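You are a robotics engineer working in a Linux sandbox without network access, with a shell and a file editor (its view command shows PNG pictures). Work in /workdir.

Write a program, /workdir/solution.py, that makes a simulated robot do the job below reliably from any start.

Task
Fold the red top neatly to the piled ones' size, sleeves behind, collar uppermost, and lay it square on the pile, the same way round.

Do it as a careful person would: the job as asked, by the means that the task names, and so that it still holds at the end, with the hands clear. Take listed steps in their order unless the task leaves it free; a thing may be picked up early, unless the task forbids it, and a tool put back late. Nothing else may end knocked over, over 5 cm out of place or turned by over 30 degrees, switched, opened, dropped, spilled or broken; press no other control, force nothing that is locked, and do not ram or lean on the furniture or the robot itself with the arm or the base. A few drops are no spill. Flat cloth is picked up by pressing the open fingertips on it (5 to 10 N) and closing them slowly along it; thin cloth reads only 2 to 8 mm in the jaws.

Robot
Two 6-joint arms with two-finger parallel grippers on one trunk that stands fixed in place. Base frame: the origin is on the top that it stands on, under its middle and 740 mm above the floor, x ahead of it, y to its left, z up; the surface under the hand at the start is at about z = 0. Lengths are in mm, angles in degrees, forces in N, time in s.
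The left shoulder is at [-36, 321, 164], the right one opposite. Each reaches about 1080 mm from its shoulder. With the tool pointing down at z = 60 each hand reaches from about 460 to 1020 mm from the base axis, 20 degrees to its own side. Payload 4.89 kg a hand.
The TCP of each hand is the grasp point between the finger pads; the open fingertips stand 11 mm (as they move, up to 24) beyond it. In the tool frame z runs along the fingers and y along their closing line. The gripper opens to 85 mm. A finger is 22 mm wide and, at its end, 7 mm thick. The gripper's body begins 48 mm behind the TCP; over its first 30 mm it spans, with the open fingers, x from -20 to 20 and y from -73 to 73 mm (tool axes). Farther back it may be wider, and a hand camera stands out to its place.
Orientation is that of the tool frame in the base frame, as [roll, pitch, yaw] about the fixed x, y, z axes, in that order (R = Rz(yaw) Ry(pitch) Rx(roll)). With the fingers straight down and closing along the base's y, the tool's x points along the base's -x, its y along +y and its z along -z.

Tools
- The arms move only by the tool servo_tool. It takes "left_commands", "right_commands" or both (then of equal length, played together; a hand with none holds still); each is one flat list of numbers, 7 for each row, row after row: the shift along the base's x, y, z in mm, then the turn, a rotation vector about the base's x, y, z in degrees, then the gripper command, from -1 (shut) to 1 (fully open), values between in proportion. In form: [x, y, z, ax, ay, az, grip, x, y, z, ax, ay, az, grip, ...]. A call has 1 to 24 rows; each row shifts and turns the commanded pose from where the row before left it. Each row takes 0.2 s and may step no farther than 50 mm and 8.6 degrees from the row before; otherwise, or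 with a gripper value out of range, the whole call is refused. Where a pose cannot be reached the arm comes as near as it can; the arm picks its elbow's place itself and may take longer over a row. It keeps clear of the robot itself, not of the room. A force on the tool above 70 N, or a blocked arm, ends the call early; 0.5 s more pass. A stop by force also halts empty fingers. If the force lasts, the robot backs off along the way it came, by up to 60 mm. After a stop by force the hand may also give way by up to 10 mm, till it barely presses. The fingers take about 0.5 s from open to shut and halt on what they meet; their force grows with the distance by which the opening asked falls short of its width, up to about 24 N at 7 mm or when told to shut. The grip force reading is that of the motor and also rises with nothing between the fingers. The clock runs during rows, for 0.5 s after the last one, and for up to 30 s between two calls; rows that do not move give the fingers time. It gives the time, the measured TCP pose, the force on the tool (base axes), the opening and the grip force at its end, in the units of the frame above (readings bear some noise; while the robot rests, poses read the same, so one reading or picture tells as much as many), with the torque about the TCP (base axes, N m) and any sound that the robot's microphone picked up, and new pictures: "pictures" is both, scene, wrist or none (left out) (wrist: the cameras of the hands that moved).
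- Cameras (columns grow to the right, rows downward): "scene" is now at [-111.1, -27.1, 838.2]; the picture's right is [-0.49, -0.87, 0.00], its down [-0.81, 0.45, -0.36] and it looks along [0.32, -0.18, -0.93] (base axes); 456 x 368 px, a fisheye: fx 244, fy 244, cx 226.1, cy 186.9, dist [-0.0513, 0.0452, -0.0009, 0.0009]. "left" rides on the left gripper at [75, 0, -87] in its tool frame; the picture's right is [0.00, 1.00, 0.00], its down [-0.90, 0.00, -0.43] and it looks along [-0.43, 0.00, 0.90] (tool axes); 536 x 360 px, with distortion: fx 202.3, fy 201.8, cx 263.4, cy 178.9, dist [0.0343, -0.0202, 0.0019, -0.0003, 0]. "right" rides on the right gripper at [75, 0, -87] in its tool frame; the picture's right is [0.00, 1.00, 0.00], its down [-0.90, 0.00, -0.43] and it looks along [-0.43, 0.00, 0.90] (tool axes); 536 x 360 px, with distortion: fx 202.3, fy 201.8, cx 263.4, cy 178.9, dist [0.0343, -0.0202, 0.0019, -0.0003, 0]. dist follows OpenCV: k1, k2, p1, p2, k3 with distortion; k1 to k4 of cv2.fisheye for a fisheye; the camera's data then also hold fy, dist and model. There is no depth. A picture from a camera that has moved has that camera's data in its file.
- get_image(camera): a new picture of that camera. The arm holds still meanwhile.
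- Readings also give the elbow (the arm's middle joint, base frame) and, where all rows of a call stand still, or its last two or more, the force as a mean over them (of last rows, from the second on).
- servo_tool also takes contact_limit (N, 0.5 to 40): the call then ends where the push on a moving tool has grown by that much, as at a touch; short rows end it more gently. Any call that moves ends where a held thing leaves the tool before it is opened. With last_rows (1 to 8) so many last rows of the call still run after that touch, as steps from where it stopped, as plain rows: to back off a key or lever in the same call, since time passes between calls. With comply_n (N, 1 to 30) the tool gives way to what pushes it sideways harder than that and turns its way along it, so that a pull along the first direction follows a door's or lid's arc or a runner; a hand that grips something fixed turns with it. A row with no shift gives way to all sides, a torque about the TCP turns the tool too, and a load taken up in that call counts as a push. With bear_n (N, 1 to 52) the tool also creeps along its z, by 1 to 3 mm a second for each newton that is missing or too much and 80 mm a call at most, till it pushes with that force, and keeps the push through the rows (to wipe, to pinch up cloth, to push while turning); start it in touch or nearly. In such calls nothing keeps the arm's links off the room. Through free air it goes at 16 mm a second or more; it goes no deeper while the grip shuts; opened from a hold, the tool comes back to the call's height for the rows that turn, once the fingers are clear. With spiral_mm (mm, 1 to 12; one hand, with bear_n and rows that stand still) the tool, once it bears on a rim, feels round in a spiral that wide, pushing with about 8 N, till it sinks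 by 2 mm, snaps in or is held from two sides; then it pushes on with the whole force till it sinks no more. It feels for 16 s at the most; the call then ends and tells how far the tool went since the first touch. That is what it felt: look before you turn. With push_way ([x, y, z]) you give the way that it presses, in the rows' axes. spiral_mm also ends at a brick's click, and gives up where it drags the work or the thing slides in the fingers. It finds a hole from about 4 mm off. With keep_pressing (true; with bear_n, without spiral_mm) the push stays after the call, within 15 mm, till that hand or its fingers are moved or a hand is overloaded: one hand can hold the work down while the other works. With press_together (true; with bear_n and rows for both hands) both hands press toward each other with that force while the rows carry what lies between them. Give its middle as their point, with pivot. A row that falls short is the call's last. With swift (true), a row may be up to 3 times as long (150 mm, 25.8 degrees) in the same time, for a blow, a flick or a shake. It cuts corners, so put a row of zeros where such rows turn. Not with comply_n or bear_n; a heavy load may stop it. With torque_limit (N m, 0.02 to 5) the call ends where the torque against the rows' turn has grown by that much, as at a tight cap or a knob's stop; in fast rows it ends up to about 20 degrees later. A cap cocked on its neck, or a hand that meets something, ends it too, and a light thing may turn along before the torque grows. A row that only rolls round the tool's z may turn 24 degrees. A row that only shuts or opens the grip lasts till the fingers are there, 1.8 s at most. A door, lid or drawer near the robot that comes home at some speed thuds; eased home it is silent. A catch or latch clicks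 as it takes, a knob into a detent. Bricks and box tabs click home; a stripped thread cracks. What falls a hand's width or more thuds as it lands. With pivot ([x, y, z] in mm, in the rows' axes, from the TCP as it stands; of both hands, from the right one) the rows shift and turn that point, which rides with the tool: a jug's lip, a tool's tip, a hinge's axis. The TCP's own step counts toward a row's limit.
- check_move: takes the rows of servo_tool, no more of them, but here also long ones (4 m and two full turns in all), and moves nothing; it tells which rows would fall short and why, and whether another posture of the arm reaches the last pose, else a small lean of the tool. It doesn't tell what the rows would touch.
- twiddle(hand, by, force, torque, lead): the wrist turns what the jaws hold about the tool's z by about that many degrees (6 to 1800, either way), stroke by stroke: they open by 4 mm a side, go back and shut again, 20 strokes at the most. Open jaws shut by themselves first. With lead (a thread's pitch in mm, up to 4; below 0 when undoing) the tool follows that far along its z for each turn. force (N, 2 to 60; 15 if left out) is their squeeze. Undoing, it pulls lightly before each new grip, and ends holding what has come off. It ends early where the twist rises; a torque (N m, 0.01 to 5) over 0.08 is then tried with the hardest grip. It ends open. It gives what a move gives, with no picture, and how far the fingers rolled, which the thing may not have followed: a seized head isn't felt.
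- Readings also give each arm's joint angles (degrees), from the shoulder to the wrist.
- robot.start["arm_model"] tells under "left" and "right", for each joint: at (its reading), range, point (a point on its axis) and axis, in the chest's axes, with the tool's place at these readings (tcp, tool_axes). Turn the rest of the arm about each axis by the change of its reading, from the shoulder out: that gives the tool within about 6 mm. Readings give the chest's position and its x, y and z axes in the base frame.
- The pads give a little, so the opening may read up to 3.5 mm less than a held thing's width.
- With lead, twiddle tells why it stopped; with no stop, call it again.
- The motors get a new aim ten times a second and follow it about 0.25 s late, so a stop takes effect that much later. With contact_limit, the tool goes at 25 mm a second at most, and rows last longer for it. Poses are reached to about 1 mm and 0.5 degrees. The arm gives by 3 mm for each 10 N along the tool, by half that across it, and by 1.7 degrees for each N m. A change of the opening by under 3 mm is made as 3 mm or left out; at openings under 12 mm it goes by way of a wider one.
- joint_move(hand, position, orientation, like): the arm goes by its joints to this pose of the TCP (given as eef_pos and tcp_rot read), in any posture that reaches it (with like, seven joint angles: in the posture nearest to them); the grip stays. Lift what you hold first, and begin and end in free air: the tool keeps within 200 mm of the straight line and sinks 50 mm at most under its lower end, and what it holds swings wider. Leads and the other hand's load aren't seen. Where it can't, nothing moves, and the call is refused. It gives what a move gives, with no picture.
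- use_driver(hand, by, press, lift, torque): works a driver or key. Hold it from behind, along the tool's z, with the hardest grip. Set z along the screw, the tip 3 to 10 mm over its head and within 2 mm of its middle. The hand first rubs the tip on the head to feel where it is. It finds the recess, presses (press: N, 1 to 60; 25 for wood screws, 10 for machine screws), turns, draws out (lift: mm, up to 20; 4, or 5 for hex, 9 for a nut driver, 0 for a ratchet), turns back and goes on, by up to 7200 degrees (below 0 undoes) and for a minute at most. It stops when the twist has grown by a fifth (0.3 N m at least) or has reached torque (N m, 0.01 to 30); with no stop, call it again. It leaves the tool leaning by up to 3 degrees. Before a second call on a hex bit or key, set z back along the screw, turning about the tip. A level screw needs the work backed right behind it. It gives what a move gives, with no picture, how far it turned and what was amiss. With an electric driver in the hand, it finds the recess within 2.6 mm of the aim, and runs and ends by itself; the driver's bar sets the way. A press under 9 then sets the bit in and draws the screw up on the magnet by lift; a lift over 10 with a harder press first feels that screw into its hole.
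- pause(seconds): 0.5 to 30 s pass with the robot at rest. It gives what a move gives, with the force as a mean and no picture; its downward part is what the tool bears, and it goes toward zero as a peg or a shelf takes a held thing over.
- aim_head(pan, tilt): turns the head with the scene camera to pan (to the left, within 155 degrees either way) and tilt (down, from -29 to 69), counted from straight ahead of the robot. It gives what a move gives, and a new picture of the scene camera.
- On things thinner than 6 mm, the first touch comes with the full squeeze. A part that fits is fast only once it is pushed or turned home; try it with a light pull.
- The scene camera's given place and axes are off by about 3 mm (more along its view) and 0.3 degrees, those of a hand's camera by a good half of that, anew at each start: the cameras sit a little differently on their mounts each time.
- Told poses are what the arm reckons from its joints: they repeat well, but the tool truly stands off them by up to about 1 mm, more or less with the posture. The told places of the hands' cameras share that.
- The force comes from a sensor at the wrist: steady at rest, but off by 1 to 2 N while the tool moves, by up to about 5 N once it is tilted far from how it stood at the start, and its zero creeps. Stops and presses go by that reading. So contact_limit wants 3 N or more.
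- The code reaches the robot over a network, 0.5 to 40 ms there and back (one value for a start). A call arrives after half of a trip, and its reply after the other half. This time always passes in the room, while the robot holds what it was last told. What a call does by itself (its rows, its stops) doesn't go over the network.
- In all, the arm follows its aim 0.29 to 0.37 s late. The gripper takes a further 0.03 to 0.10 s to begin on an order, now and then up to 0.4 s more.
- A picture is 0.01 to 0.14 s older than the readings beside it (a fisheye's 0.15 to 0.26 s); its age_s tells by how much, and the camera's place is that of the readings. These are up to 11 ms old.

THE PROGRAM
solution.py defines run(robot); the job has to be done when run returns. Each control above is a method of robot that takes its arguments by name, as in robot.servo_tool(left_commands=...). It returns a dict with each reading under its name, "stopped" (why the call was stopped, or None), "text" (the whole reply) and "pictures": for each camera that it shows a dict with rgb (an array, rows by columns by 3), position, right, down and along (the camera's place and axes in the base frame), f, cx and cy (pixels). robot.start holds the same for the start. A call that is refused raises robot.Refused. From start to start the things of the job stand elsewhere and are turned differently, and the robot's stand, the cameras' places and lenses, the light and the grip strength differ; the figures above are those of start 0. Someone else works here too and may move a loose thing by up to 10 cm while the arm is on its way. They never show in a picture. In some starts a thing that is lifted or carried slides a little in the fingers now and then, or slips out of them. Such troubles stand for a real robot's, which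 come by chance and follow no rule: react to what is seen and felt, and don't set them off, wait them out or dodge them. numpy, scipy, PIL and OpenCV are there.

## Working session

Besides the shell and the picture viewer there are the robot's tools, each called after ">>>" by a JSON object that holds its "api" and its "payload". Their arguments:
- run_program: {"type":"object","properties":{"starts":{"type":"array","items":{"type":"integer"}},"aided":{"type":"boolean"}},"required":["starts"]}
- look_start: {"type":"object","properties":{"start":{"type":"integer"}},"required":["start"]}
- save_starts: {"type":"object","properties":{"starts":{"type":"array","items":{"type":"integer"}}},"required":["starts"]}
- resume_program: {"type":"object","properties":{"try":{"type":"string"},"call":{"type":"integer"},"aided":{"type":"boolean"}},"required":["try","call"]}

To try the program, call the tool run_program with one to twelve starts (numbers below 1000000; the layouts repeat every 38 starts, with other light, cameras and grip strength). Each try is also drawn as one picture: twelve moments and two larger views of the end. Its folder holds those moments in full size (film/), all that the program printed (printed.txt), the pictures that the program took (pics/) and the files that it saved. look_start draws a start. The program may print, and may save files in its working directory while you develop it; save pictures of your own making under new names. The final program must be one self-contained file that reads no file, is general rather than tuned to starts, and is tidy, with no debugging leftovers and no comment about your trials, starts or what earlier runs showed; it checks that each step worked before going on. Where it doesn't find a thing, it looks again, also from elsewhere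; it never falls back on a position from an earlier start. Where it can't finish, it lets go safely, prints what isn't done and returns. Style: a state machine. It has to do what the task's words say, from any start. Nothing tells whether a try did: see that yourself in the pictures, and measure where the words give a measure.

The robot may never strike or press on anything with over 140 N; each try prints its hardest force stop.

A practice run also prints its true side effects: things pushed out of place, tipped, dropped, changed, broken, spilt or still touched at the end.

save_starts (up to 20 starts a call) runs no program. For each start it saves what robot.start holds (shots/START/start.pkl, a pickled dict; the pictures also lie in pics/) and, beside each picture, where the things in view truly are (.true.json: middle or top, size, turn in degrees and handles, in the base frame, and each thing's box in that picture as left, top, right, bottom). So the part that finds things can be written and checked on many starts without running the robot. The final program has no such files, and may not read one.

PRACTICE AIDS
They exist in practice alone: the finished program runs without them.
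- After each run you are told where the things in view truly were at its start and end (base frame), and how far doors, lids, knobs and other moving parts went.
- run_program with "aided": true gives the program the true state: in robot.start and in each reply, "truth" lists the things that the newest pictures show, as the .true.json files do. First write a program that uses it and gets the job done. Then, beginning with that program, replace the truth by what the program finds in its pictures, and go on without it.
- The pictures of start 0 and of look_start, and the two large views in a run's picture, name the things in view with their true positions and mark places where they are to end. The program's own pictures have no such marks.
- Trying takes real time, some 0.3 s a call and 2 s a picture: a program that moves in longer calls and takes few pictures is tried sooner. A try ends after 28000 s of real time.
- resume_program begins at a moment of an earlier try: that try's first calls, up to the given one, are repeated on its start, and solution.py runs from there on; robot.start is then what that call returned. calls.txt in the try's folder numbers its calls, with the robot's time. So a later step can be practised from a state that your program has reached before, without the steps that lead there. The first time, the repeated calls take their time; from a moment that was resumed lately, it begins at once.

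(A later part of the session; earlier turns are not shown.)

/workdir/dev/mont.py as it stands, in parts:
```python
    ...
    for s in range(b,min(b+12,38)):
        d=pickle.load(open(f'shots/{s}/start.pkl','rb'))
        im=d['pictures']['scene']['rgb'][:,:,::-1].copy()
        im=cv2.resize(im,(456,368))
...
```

View /workdir/dev/m0.png

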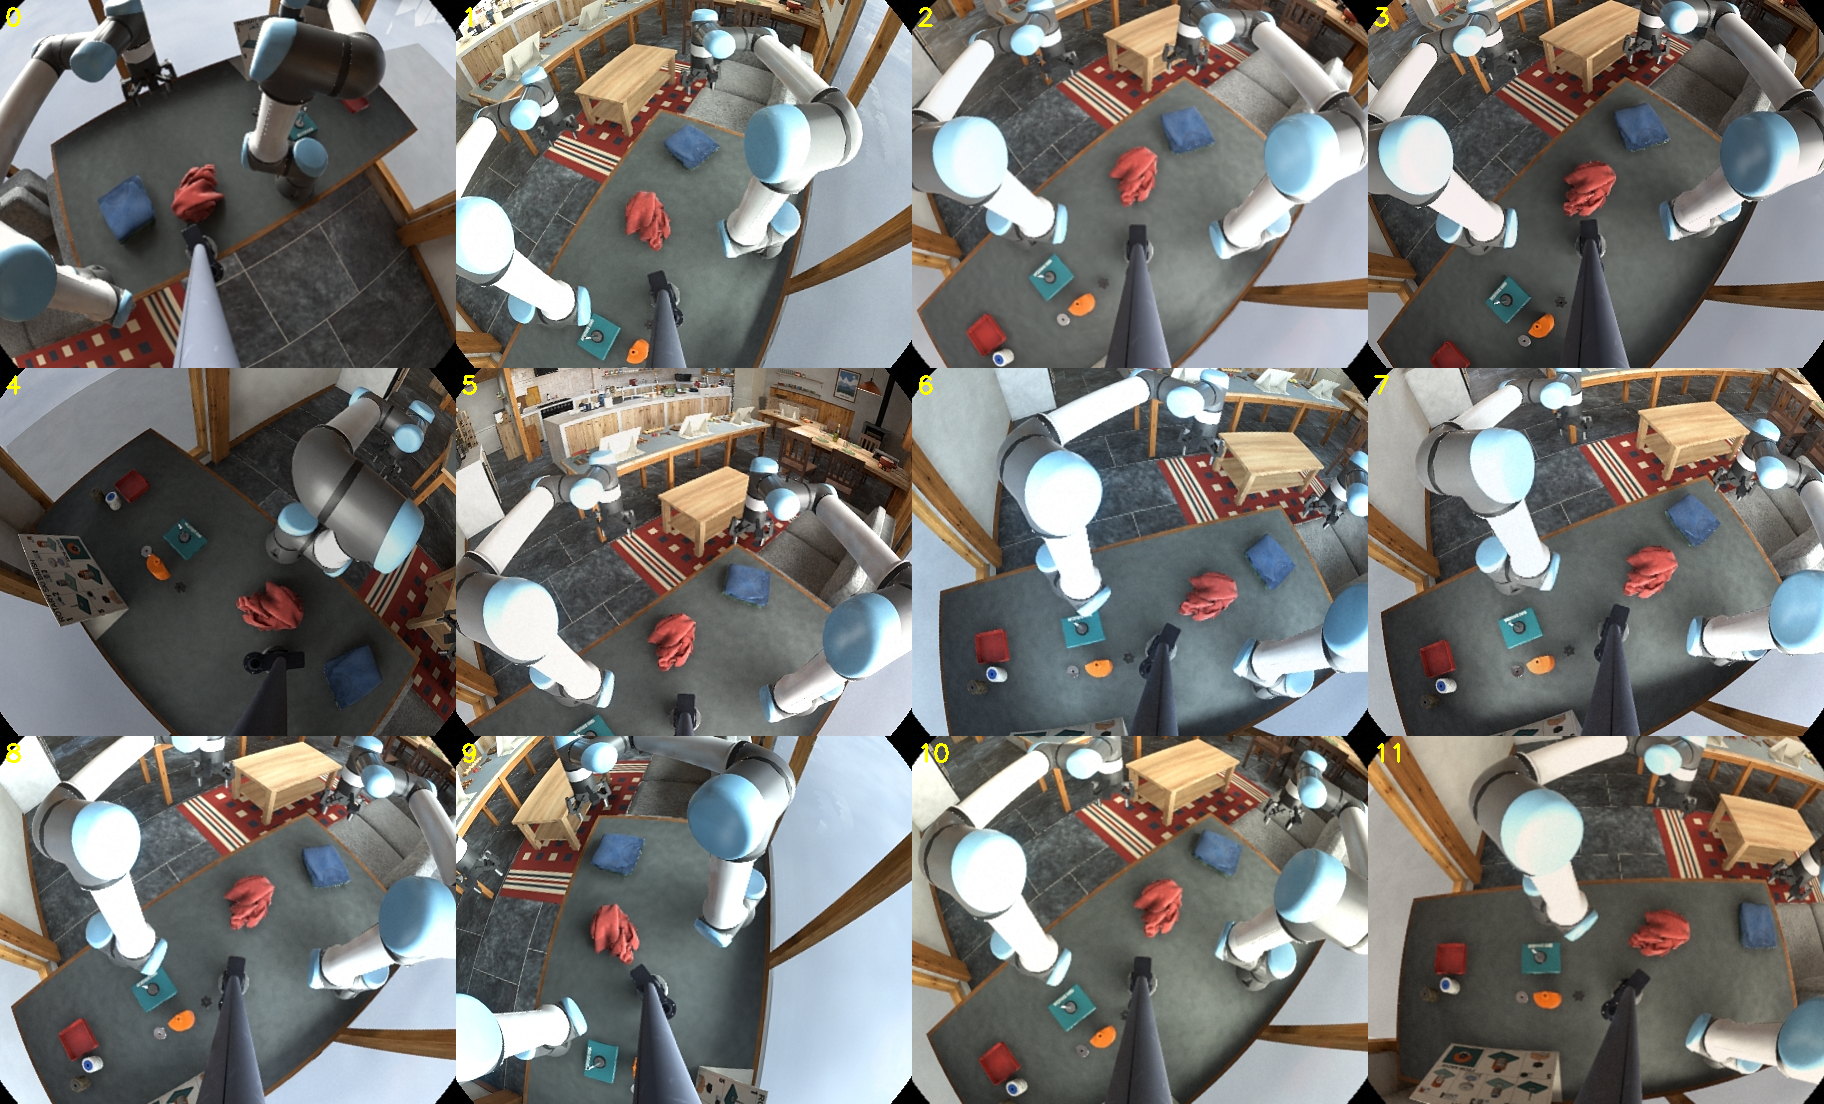

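View /workdir/dev/m12.png

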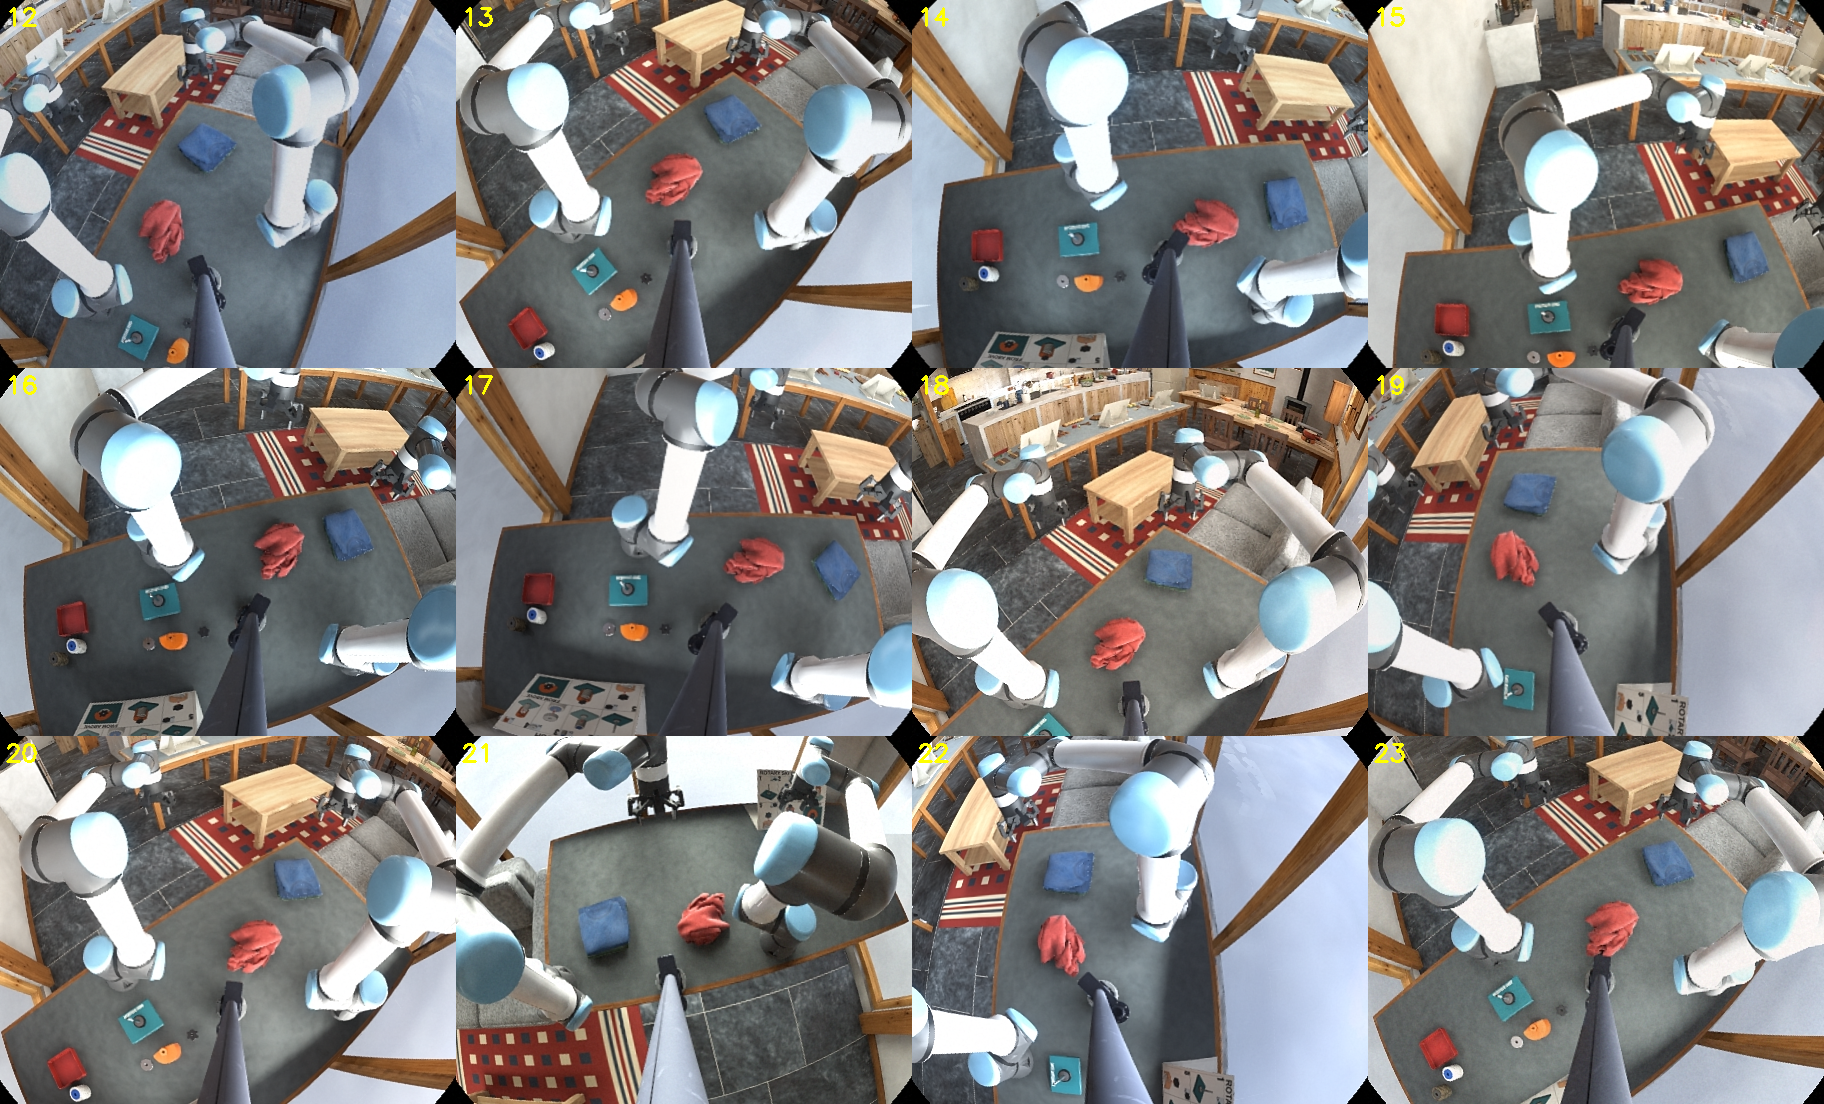

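View /workdir/dev/m24.png

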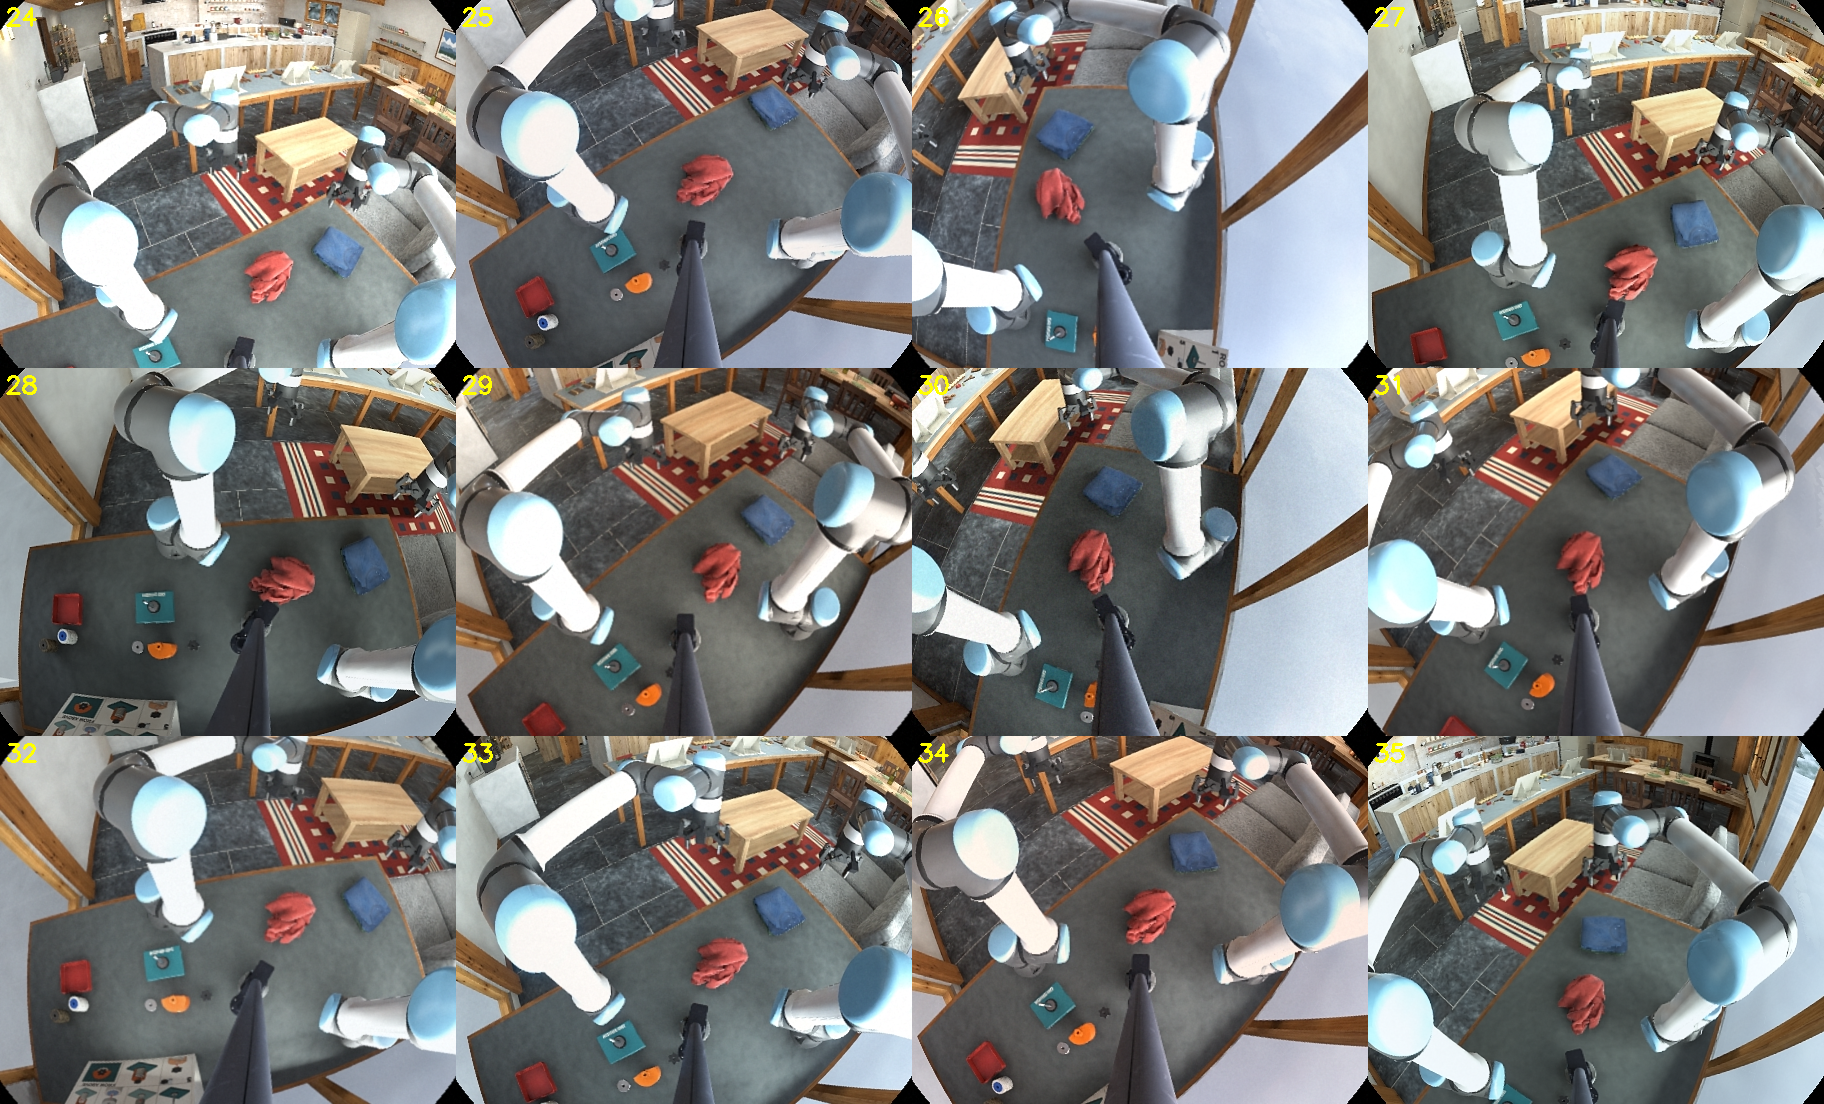

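View /workdir/runs/002_start1/pics/000_scene.png

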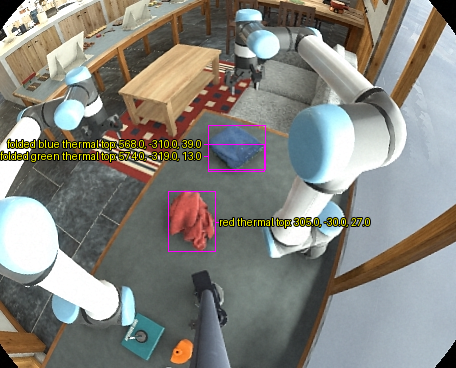

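```bash
cd /workdir && cat > dev/geo.py <<'EOF'
import numpy as np, cv2, json, pickle
def project(cam, P):
    P=np.asarray(P,float); d=P-np.asarray(cam['position'],float)
    x=d@np.asarray(cam['right']); y=d@np.asarray(cam['down']); z=d@np.asarray(cam['along'])
    k=np.asarray(cam['dist'],float)
    if cam['model']=='fisheye':
        r=np.hypot(x,y)+1e-9; th=np.arctan2(r,z); t2=th*th
        td=th*(1+t2*(k[0]+t2*(k[1]+t2*(k[2]+t2*k[3]))))
        u=td*x/r; v=td*y/r; ok=th<1.3
    else:
        zz=np.maximum(z,1e-3); a=x/zz; b=y/zz; r2=np.minimum(a*a+b*b,9)
        s=1+r2*(k[0]+r2*(k[1]+r2*k[4]))
        u=a*s+2*k[2]*a*b+k[3]*(r2+2*a*a); v=b*s+k[2]*(r2+2*b*b)+2*k[3]*a*b
        ok=(z>1)&(r2<3.3)
    U=cam['cx']+cam['f']*u; V=cam['cy']+cam['fy']*v
    return np.stack([np.where(ok,U,-1e3),np.where(ok,V,-1e3)],-1)
def top(cam,x0,x1,y0,y1,res,z=0,interp=cv2.INTER_CUBIC):
    xs=np.arange(x1,x0,-res); ys=np.arange(y1,y0,-res)
    X,Y=np.meshgrid(xs,ys,indexing='ij')
    uv=project(cam,np.stack([X,Y,np.full_like(X,z)],-1)).astype(np.float32)
    return cv2.remap(cam['rgb'],uv[...,0],uv[...,1],interp)
def load(png):
    c=json.load(open(png[:-4]+'.json')); c['rgb']=cv2.imread(png)[:,:,::-1].copy(); return c
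EOF
cat > dev/tops.py <<'EOF'
import sys; sys.path.insert(0,'dev')
from geo import *
ims=[]
for s in range(38):
    d=pickle.load(open(f'shots/{s}/start.pkl','rb'))
    x0,x1,y0,y1,res=-400.,900.,-700.,700.,5.
    im=top(d['pictures']['scene'],x0,x1,y0,y1,res)[:,:,::-1].copy()
    for v in range(-400,901,200): cv2.line(im,(0,int((x1-v)/res)),(6,int((x1-v)/res)),(0,255,255))
    for p in [(0,0),(60,420),(60,-420)]: cv2.circle(im,(int((y1-p[1])/res),int((x1-p[0])/res)),int(75/res),(0,255,255))
    cv2.putText(im,str(s),(5,25),0,0.8,(0,255,255),2); ims.append(im)
while len(ims)<42: ims.append(np.zeros_like(ims[0]))
cv2.imwrite('dev/tops.png',np.vstack([np.hstack(ims[i:i+7]) for i in range(0,42,7)]))
EOF
python3 dev/tops.py; for s in 0 1 2 3 4 5; do python3 -c "
import json
t=json.load(open('shots/$s/pics/000_scene.true.json'))['things']
print([x for x in t if 'red th' in x['name']])"; done
```

```text
[{'name': 'red thermal top', 'centre': [183.0, -75.0, 27.0], 'corners': [[268.0, -180.0, 3.0], [271.0, -51.0, 1.0], [126.0, 9.0, 9.0], [130.0, -159.0, 13.0]], 'top_z': 76.0, 'own_corners': [[136.0, 9.0, 2.0], [264.0, -181.0, 4.0], [191.0, -127.0, 1.0], [167.0, -67.0, 1.0]], 'lies_open': 0.16, 'neck': [272.0, -85.0, 2.0], 'box': [171, 165, 225, 223]}]
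[{'name': 'red thermal top', 'centre': [305.0, -30.0, 27.0], 'corners': [[169.0, -32.0, 3.0], [270.0, -115.0, 1.0], [405.0, -48.0, 23.0], [271.0, 63.0, 13.0]], 'top_z': 76.0, 'own_corners': [[400.0, -45.0, 2.0], [171.0, -29.0, 4.0], [259.0, -5.0, 1.0], [321.0, -23.0, 1.0]], 'lies_open': 0.16, 'neck': [242.0, -95.0, 2.0], 'box': [168, 191, 215, 251]}]
[{'name': 'red thermal top', 'centre': [295.0, 11.0, 27.0], 'corners': [[165.0, 48.0, 3.0], [237.0, -59.0, 1.0], [390.0, -24.0, 9.0], [289.0, 111.0, 13.0]], 'top_z': 76.0, 'own_corners': [[382.0, -30.0, 2.0], [167.0, 51.0, 4.0], [258.0, 49.0, 1.0], [312.0, 14.0, 1.0]], 'lies_open': 0.16, 'neck': [216.0, -32.0, 2.0], 'box': [198, 147, 244, 206]}]
[{'name': 'red thermal top', 'centre': [220.0, -11.0, 27.0], 'corners': [[122.0, 82.0, 3.0], [136.0, -47.0, 1.0], [288.0, -87.0, 9.0], [262.0, 79.0, 13.0]], 'top_z': 76.0, 'own_corners': [[277.0, -89.0, 2.0], [126.0, 83.0, 4.0], [205.0, 39.0, 1.0], [237.0, -17.0, 1.0]], 'lies_open': 0.16, 'neck': [130.0, -13.0, 2.0], 'box': [195, 161, 248, 217]}]
[{'name': 'red thermal top', 'centre': [2.0, 181.0, 27.0], 'corners': [[-131.0, 207.0, 3.0], [-50.0, 105.0, 1.0], [100.0, 153.0, 9.0], [-12.0, 279.0, 13.0]], 'top_z': 76.0, 'own_corners': [[92.0, 146.0, 2.0], [-128.0, 210.0, 4.0], [-38.0, 215.0, 1.0], [19.0, 185.0, 1.0]], 'lies_open': 0.16, 'neck': [-73.0, 131.0, 2.0], 'box': [236, 212, 305, 264]}]
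[{'name': 'red thermal top', 'centre': [305.0, 56.0, 27.0], 'corners': [[174.0, 90.0, 3.0], [249.0, -16.0, 1.0], [401.0, 23.0, 9.0], [297.0, 155.0, 13.0]], 'top_z': 76.0, 'own_corners': [[393.0, 17.0, 2.0], [177.0, 93.0, 4.0], [268.0, 93.0, 1.0], [323.0, 59.0, 1.0]], 'lies_open': 0.16, 'neck': [228.0, 11.0, 2.0], 'box': [191, 245, 239, 304]}]
```

View /workdir/dev/tops.png

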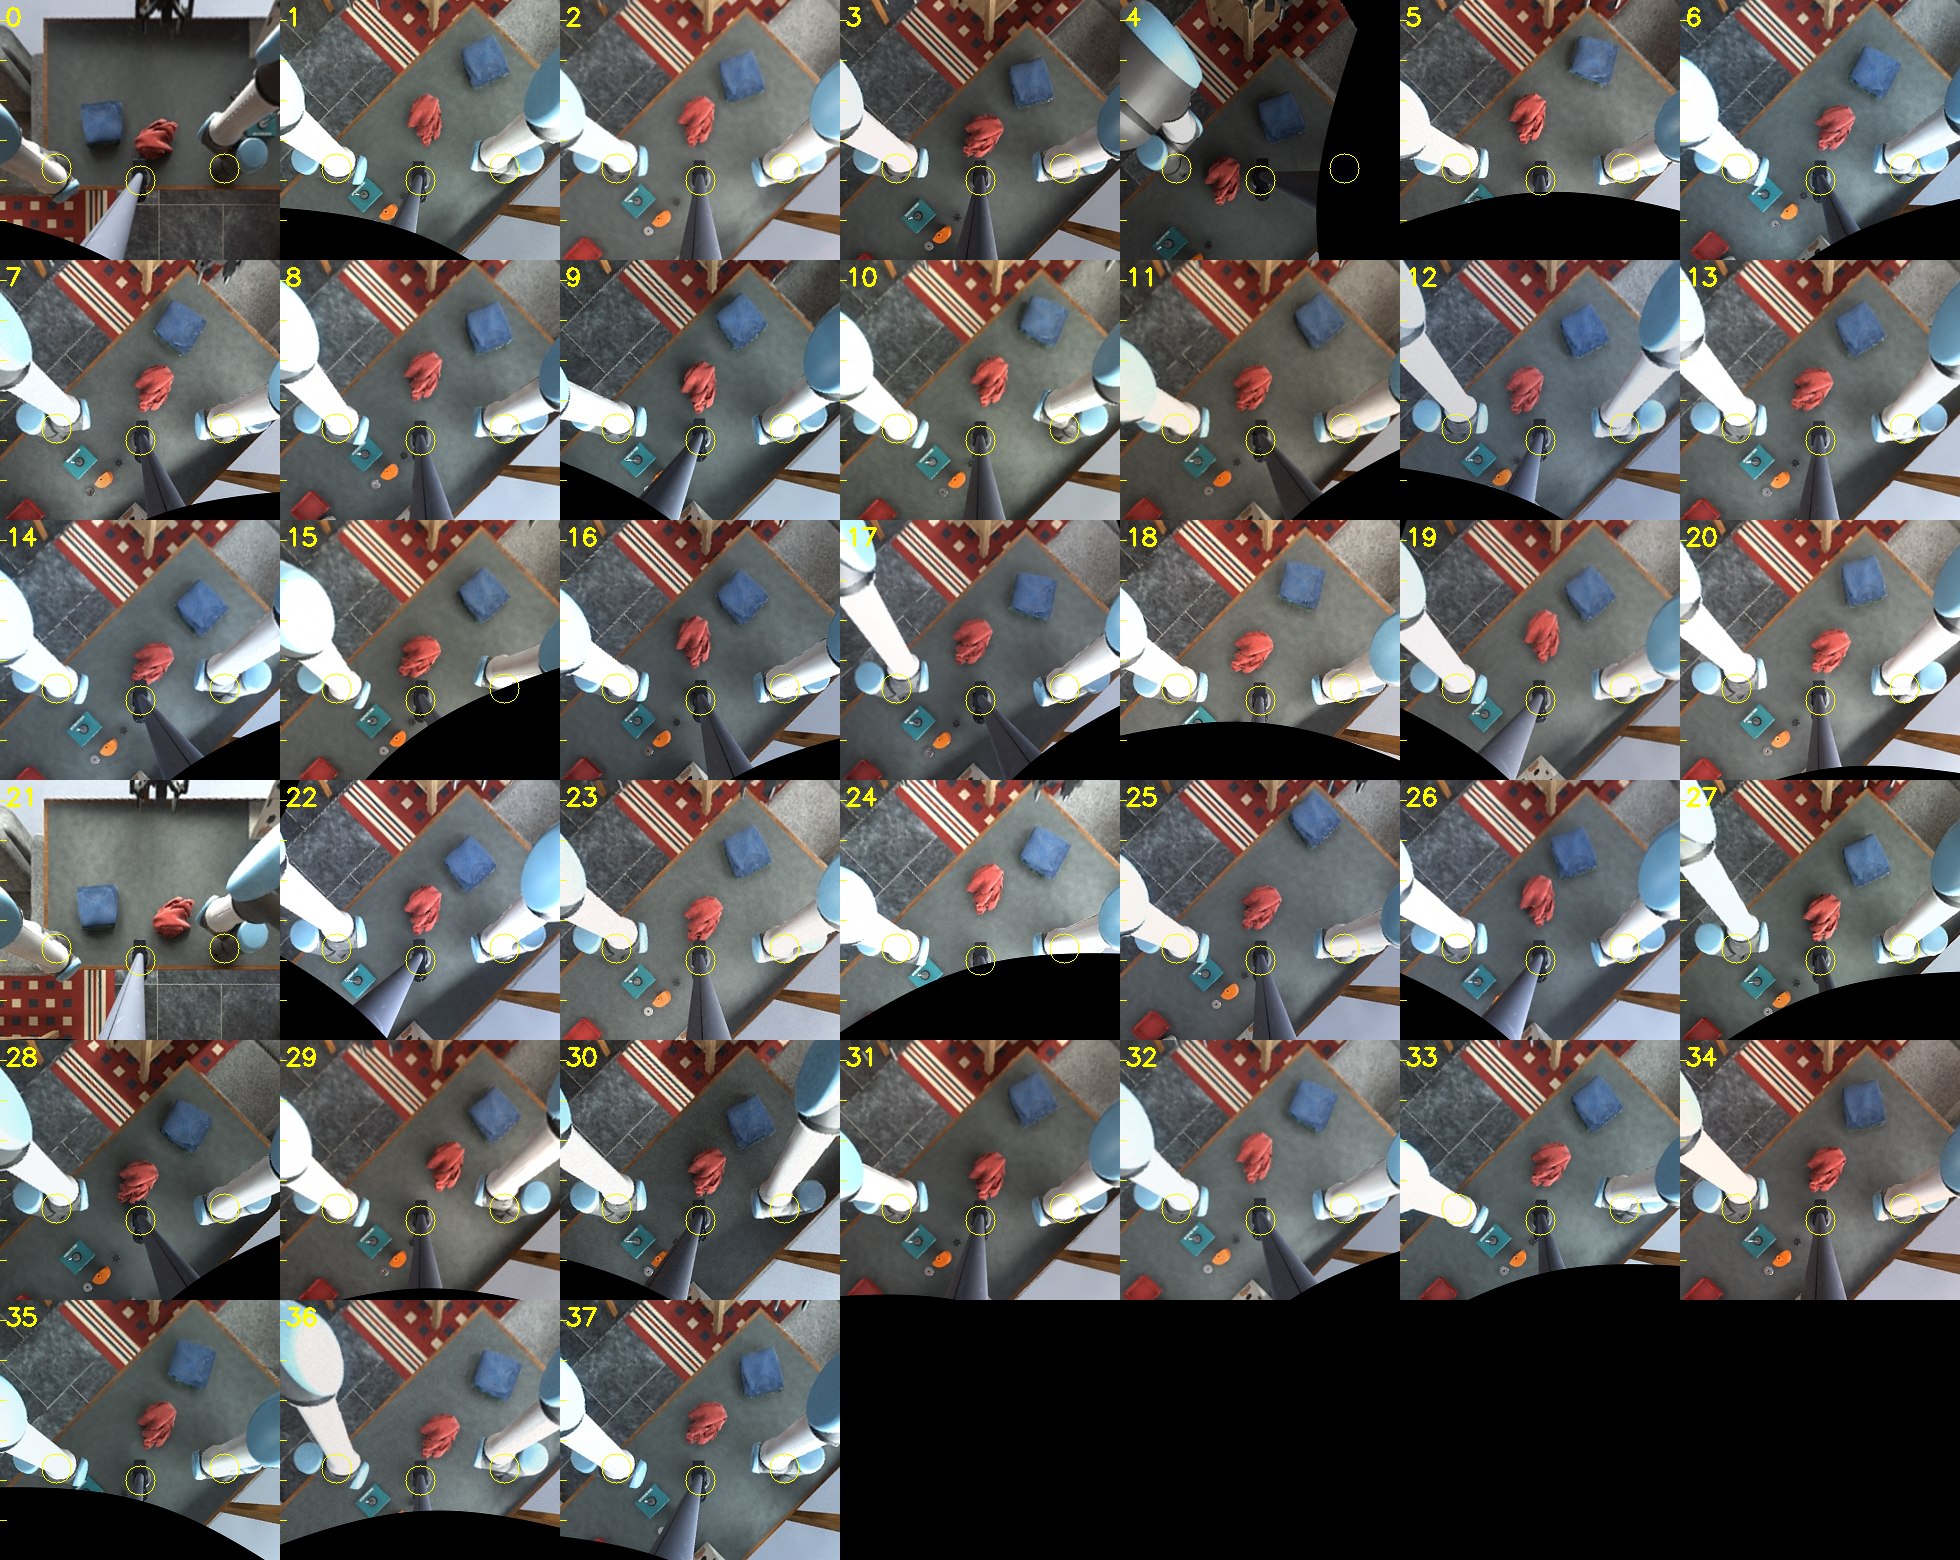

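```bash
cd /workdir && cat > solution.py <<'EOF'
import numpy as np, time, os, json
from scipy.spatial.transform import Rotation as Rot

def down(yaw, lean=0.0):
    return Rot.from_euler('z', yaw, degrees=True) * Rot.from_euler('y', 180 + lean, degrees=True)

class Bot:
    def __init__(s, robot):
        s.r = robot; s.last = robot.start; s.grip = {'left': 1.0, 'right': 1.0}; s.t0=time.time()
    def pos(s, h): return np.array(s.last[h + '_eef_pos'], float)
    def rot(s, h): return Rot.from_euler('xyz', s.last[h + '_tcp_rot'], degrees=True)
    def move(s, step=45, pictures=None, hold=0, kw={}, **goals):
        d = {}
        n = 1
        for h, (p, R, g) in goals.items():
            dp = np.zeros(3) if p is None else np.array(p, float) - s.pos(h)
            dr = np.zeros(3) if R is None else (R * s.rot(h).inv()).as_rotvec(degrees=True)
            if g is not None: s.grip[h] = g
            d[h] = (dp, dr)
            n = max(n, int(np.ceil(np.linalg.norm(dp) / step)), int(np.ceil(np.linalg.norm(dr) / 8.4)))
        rows = {h: [[*(dp / n), *(dr / n), s.grip[h]]] * n + [[0,0,0,0,0,0,s.grip[h]]]*hold for h, (dp, dr) in d.items()}
        n += hold
        for i in range(0, n, 24):
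            a = {h + '_commands': [float(v) for r in rows[h][i:i + 24] for v in r] for h in rows}
            if pictures and i + 24 >= n: a['pictures'] = pictures
            t=time.time()
            s.last = s.r.servo_tool(**a, **kw)
            print('call %.1fs real, t=%.1f'%(time.time()-t, s.last['time_s']), {h:(s.last[h+'_eef_pos'], s.last[h+'_wrist_force'], s.last[h+'_width']) for h in rows}, s.last['stopped'], flush=True)
        return s.last

def run(robot):
    b = Bot(robot)
    print(os.getcwd(), os.listdir('.'), [a for a in dir(robot) if a[0]!='_'])
    print(robot.start['truth'])
    r=b.move(right=((570,-310,170), down(0,-0), 1), left=((320,0,220), down(0), 1), pictures='both')
    print(r['text']); print(r['truth'])
    b.move(right=((570,-310,300), down(0), 1), left=((305,-30,100), down(0), 1), pictures='wrist')
    r=b.move(left=((305,-30,12), down(0), 1), kw=dict(contact_limit=6), pictures='wrist')
    print(r['text'])
    r=b.move(left=(None,None,-1))
    print(r['text'])
    r=b.move(left=((305,-30,600),None,-1), pictures='both')
    print(r['text']); print(r['truth'])
    t=time.time(); r=robot.aim_head(pan=0,tilt=45); print(time.time()-t, r['truth'])
    t=time.time(); r=robot.get_image(camera='scene'); print(time.time()-t, r['text'])
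    t=time.time(); r=robot.pause(seconds=2); print(time.time()-t, r['text'])
EOF
```

```text
(no output)
```

>>> {"api": "run_program", "payload": {"starts": [1], "aided": true}}

```text
start 1: the program ran to its end; ended at 17 s after 8 calls; force stops 0; side effects: sb base is still touched; thermal top is still touched; picture: runs/004_start1/film.png
truly, at the start (base frame, mm): red thermal top middle [305.0, -30.0, 27.0], its own corners (two of the hem, then the upper outer ends) [[400.0, -45.0, 2.0], [171.0, -29.0, 4.0], [259.0, -5.0, 1.0], [321.0, -23.0, 1.0]], the middle of its top edge [242.0, -95.0, 2.0], 16% lying open; folded blue thermal top middle [568.0, -310.0, 39.0], turned 118.0 degrees; folded green thermal top middle [574.0, -319.0, 13.0], turned 115.0 degrees
truly, at the end (base frame, mm): red thermal top middle [314.0, -32.0, 507.0], its own corners (two of the hem, then the upper outer ends) [[383.0, -2.0, 257.0], [291.0, -31.0, 316.0], [258.0, 5.0, 546.0], [332.0, -28.0, 552.0]], the middle of its top edge [262.0, -6.0, 500.0], 9% lying open; folded blue thermal top middle [568.0, -310.0, 39.0], turned 118.0 degrees; folded green thermal top middle [574.0, -319.0, 13.0], turned 115.0 degrees
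.0, 94.9, 97.0, 90.0, -2.6]
right_elbow: [75.0, -414.0, 588.9]
left joints allow a turn about the tool's z of: [220.0, -120.0]
the left upper arm leant on something, up to 12 N
chest position: [-0.1, -0.3, 163.8]
chest axes: [[1.0, 0.0, -0.0001], [0.0, 1.0, 0.0001], [0.0001, -0.0001, 1.0]]
head pan, tilt: [-20.4, 58.6]
[{'name': 'red thermal top', 'centre': [315.0, -34.0, 507.0], 'corners': [[240.0, 24.0, 554.0], [253.0, -99.0, 416.0], [392.0, -53.0, 255.0], [380.0, 6.0, 596.0]], 'top_z': 627.0, 'own_corners': [[395.0, -19.0, 257.0], [292.0, -36.0, 316.0], [258.0, 5.0, 545.0], [332.0, -28.0, 552.0]], 'lies_open': 0.09, 'neck': [262.0, -7.0, 499.0]}, {'name': 'folded blue thermal top', 'centre': [568.0, -310.0, 39.0], 'size': [203.0, 204.0, 26.0], 'yaw': 118.0, 'tilt': 0, 'foot_top_z': [26.0, 52.0]}, {'name': 'folded green thermal top', 'centre': [574.0, -319.0, 13.0], 'size': [203.0, 204.0, 26.0], 'yaw': 115.0, 'tilt': 0, 'foot_top_z': [-2.0, 28.0]}]
21.1242892742157 [{'name': 'red thermal top', 'centre': [313.0, -31.0, 507.0], 'corners': [[240.0, 24.0, 554.0], [253.0, -96.0, 415.0], [396.0, -43.0, 576.0], [379.0, 11.0, 294.0]], 'top_z': 627.0, 'own_corners': [[379.0, 8.0, 257.0], [292.0, -30.0, 317.0], [257.0, 5.0, 546.0], [332.0, -28.0, 552.0]], 'lies_open': 0.09, 'neck': [262.0, -6.0, 500.0]}, {'name': 'folded blue thermal top', 'centre': [568.0, -310.0, 39.0], 'size': [203.0, 204.0, 26.0], 'yaw': 118.0, 'tilt': 0, 'foot_top_z': [26.0, 52.0]}, {'name': 'folded green thermal top', 'centre': [574.0, -319.0, 13.0], 'size': [203.0, 204.0, 26.0], 'yaw': 115.0, 'tilt': 0, 'foot_top_z': [-2.0, 28.0]}]
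2.291354179382324 taken
35.915841579437256 time_s: 17.3
left_eef_pos: [304.2, -29.0, 590.6]
left_tcp_rot: [-179.8, -0.1, -179.9]
left_wrist_force: [0.2, 0.0, -1.3]
left_mean force: [0.22, -0.01, -1.4]
left_ft_torque: [0.01, 0.05, -0.02]
left_width: 18.0
left_grip_force: 21.4
left_joint angles: [46.2, 12.9, 0.0, 36.7, 49.6, 89.8, 46.3]
left_elbow: [120.0, 347.0, 577.9]
right_eef_pos: [570.0, -309.4, 299.9]
right_tcp_rot: [179.9, 0.1, -180.0]
right_wrist_force: [-0.2, -0.2, -0.2]
right_mean force: [-0.27, -0.24, -0.05]
right_ft_torque: [0.04, -0.02, -0.02]
right_width: 85.2
right_grip_force: 0.0
right_joint angles: [-2.7, 2.0, 0.0, 94.9, 97.0, 89.9, -2.7]
right_elbow: [75.0, -414.0, 588.9]
the left upper arm leant on something, up to 11 N
chest position: [-0.1, -0.3, 163.8]
chest axes: [[1.0, 0.0, 0.0], [0.0, 1.0, 0.0], [0.0, 0.0, 1.0]]
head pan, tilt: [0.0, 45.0]
```

```bash
cd /workdir; ls -R runs/004_start1; cat runs/004_start1/calls.txt; grep -v "^\[{" runs/004_start1/printed.txt | cut -c1-250 | grep -v "^right_\|^chest\|^head" | head -90
```

```text
runs/004_start1:
calls.txt
film
film.png
pics
printed.txt
solution.py

runs/004_start1/film:
00_0s.png
01_2s.png
02_2s.png
03_7s.png
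04_7s.png
05_13s.png
06_13s.png
07_15s.png
08_15s.png
09_15s.png
10_15s.png
11_17s.png

runs/004_start1/pics:
000_left.json
000_left.png
000_right.json
000_right.png
000_scene.json
000_scene.png
001_left.json
001_left.png
001_right.json
001_right.png
001_scene.json
001_scene.png
002_left.json
002_left.png
002_right.json
002_right.png
003_left.json
003_left.png
006_left.json
006_left.png
006_scene.json
006_scene.png
007_scene.json
007_scene.png
008_scene.json
008_scene.png
1 2.1 s servo_tool
2 3.4 s servo_tool
3 7.4 s servo_tool
4 10.2 s servo_tool
5 13.5 s servo_tool
6 14.7 s aim_head
7 14.8 s get_image
8 17.3 s pause
/workdir/runs/004_start1 ['.link', 'solution.py', 'printed.txt', 'pics'] ['Refused', 'start']
call 7.0s real, t=2.1 {'right': ([570.0, -309.7, 170.1], [0.2, 0.5, 0.4], 85.2), 'left': ([319.5, -0.1, 219.5], [0.4, -0.1, 0.0], 85.2)} None
time_s: 2.1
left_eef_pos: [319.5, -0.1, 219.5]
left_tcp_rot: [179.8, 0.1, 180.0]
left_wrist_force: [0.4, -0.1, 0.0]
left_ft_torque: [0.02, 0.09, 0.02]
left_width: 85.2
left_grip_force: 0.0
left_joint angles: [42.6, 0.6, 0.0, 108.3, 108.9, 90.2, 42.6]
left_elbow: [58.9, 411.8, 589.0]
left joints allow a turn about the tool's z of: [210.0, -130.0]
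right joints allow a turn about the tool's z of: [170.0, -170.0]
the left upper arm leant on something, up to 23 N
call 3.7s real, t=3.4 {'right': ([569.6, -309.5, 299.9], [-0.3, -0.3, -0.1], 85.2), 'left': ([305.0, -30.1, 100.3], [0.3, -0.1, 0.4], 85.2)} None
call 51.2s real, t=7.4 {'left': ([304.5, -30.5, 26.6], [-0.1, 0.2, 2.4], 85.2)} stopped in row 2 (left hand): the force on the tool changed by as much as was asked; the commanded pose now lies on the row's line, as far along as the tool got
time_s: 7.4
left_eef_pos: [304.5, -30.5, 26.6]
left_tcp_rot: [-179.8, 0.1, 180.0]
left_wrist_force: [-0.1, 0.2, 2.4]
left_ft_torque: [0.13, 0.0, 0.05]
left_width: 85.2
left_grip_force: 0.0
left_joint angles: [46.4, 19.0, 0.0, 120.3, 139.5, 90.0, 46.4]
left_elbow: [151.0, 315.1, 566.2]
left joints allow a turn about the tool's z of: [220.0, -120.0]
the left upper arm leant on something, up to 12 N
stopped in row 2 (left hand): the force on the tool changed by as much as was asked; the commanded pose now lies on the row's line, as far along as the tool got
call 58.9s real, t=10.2 {'left': ([305.9, -31.8, 34.2], [-0.9, -1.0, 19.7], 23.7)} None
time_s: 10.2
left_eef_pos: [305.9, -31.8, 34.2]
left_tcp_rot: [-179.2, 0.3, 179.8]
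left_wrist_force: [-0.9, -1.0, 19.7]
left_mean force: [-0.61, -0.43, 14.57]
left_ft_torque: [-0.08, -0.11, -0.01]
left_width: 23.7
left_grip_force: 21.3
left_joint angles: [46.2, 18.2, 0.0, 120.2, 139.1, 89.7, 46.0]
left_elbow: [146.9, 319.1, 568.0]
left joints allow a turn about the tool's z of: [220.0, -120.0]
the left upper arm leant on something, up to 11 N
call 67.2s real, t=13.5 {'left': ([304.1, -29.1, 590.4], [0.3, -0.2, -1.5], 18.0)} None
time_s: 13.5
left_eef_pos: [304.1, -29.1, 590.4]
left_tcp_rot: [-179.8, -0.1, -179.9]
left_wrist_force: [0.3, -0.2, -1.5]
left_ft_torque: [0.04, 0.06, -0.03]
left_width: 18.0
left_grip_force: 21.8
left_joint angles: [46.2, 12.8, 0.0, 36.8, 49.7, 89.8, 46.3]
left_elbow: [120.0, 347.0, 577.9]
left joints allow a turn about the tool's z of: [220.0, -120.0]
the left upper arm leant on something, up to 12 N
21.1242892742157 [{'name': 'red thermal top', 'centre': [313.0, -31.0, 507.0], 'corners': [[240.0, 24.0, 554.0], [253.0, -96.0, 415.0], [396.0, -43.0, 576.0], [379.0, 11.0, 294.0]], 'top_z': 627.0, 'own_corners': [[379.0, 8.0, 257.0], [292.0, -30.0, 
2.291354179382324 taken
35.915841579437256 time_s: 17.3
left_eef_pos: [304.2, -29.0, 590.6]
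left_tcp_rot: [-179.8, -0.1, -179.9]
left_wrist_force: [0.2, 0.0, -1.3]
left_mean force: [0.22, -0.01, -1.4]
left_ft_torque: [0.01, 0.05, -0.02]
left_width: 18.0
left_grip_force: 21.4
left_joint angles: [46.2, 12.9, 0.0, 36.7, 49.6, 89.8, 46.3]
left_elbow: [120.0, 347.0, 577.9]
the left upper arm leant on something, up to 11 N
```

View /workdir/runs/004_start1/film.png

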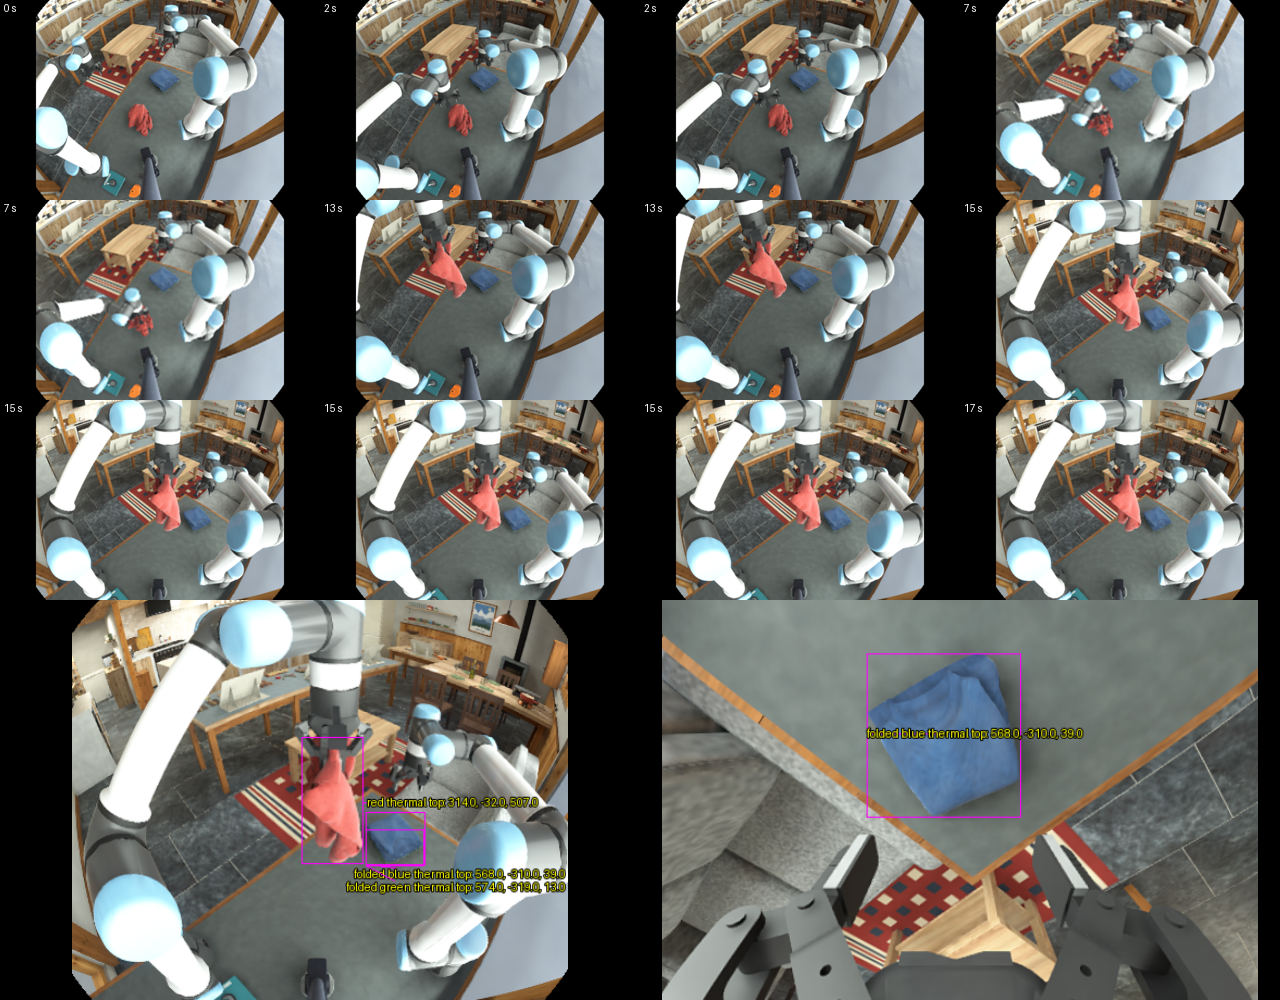

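```bash
cd /workdir && python3 -c "
import cv2,numpy as np
a=[cv2.resize(cv2.imread('runs/004_start1/pics/'+n+'.png'),None,fx=1.8,fy=1.8,interpolation=cv2.INTER_CUBIC) for n in ['001_left','001_right','002_left','006_left']]
cv2.imwrite('dev/v.png',np.vstack([np.hstack(a[:2]),np.hstack(a[2:])]))
import mujoco; print(mujoco.__version__)
"; lscpu | grep -i "model name\|flags\|^CPU(s)" | cut -c1-1500; df -h /workdir /tmp
```

```text
3.10.0
Filesystem      Size  Used Avail Use% Mounted on
/dev/vda        252G  1.5G   80G   2% /
/dev/vda        252G  1.5G   80G   2% /bash: lscpu: command not found
```

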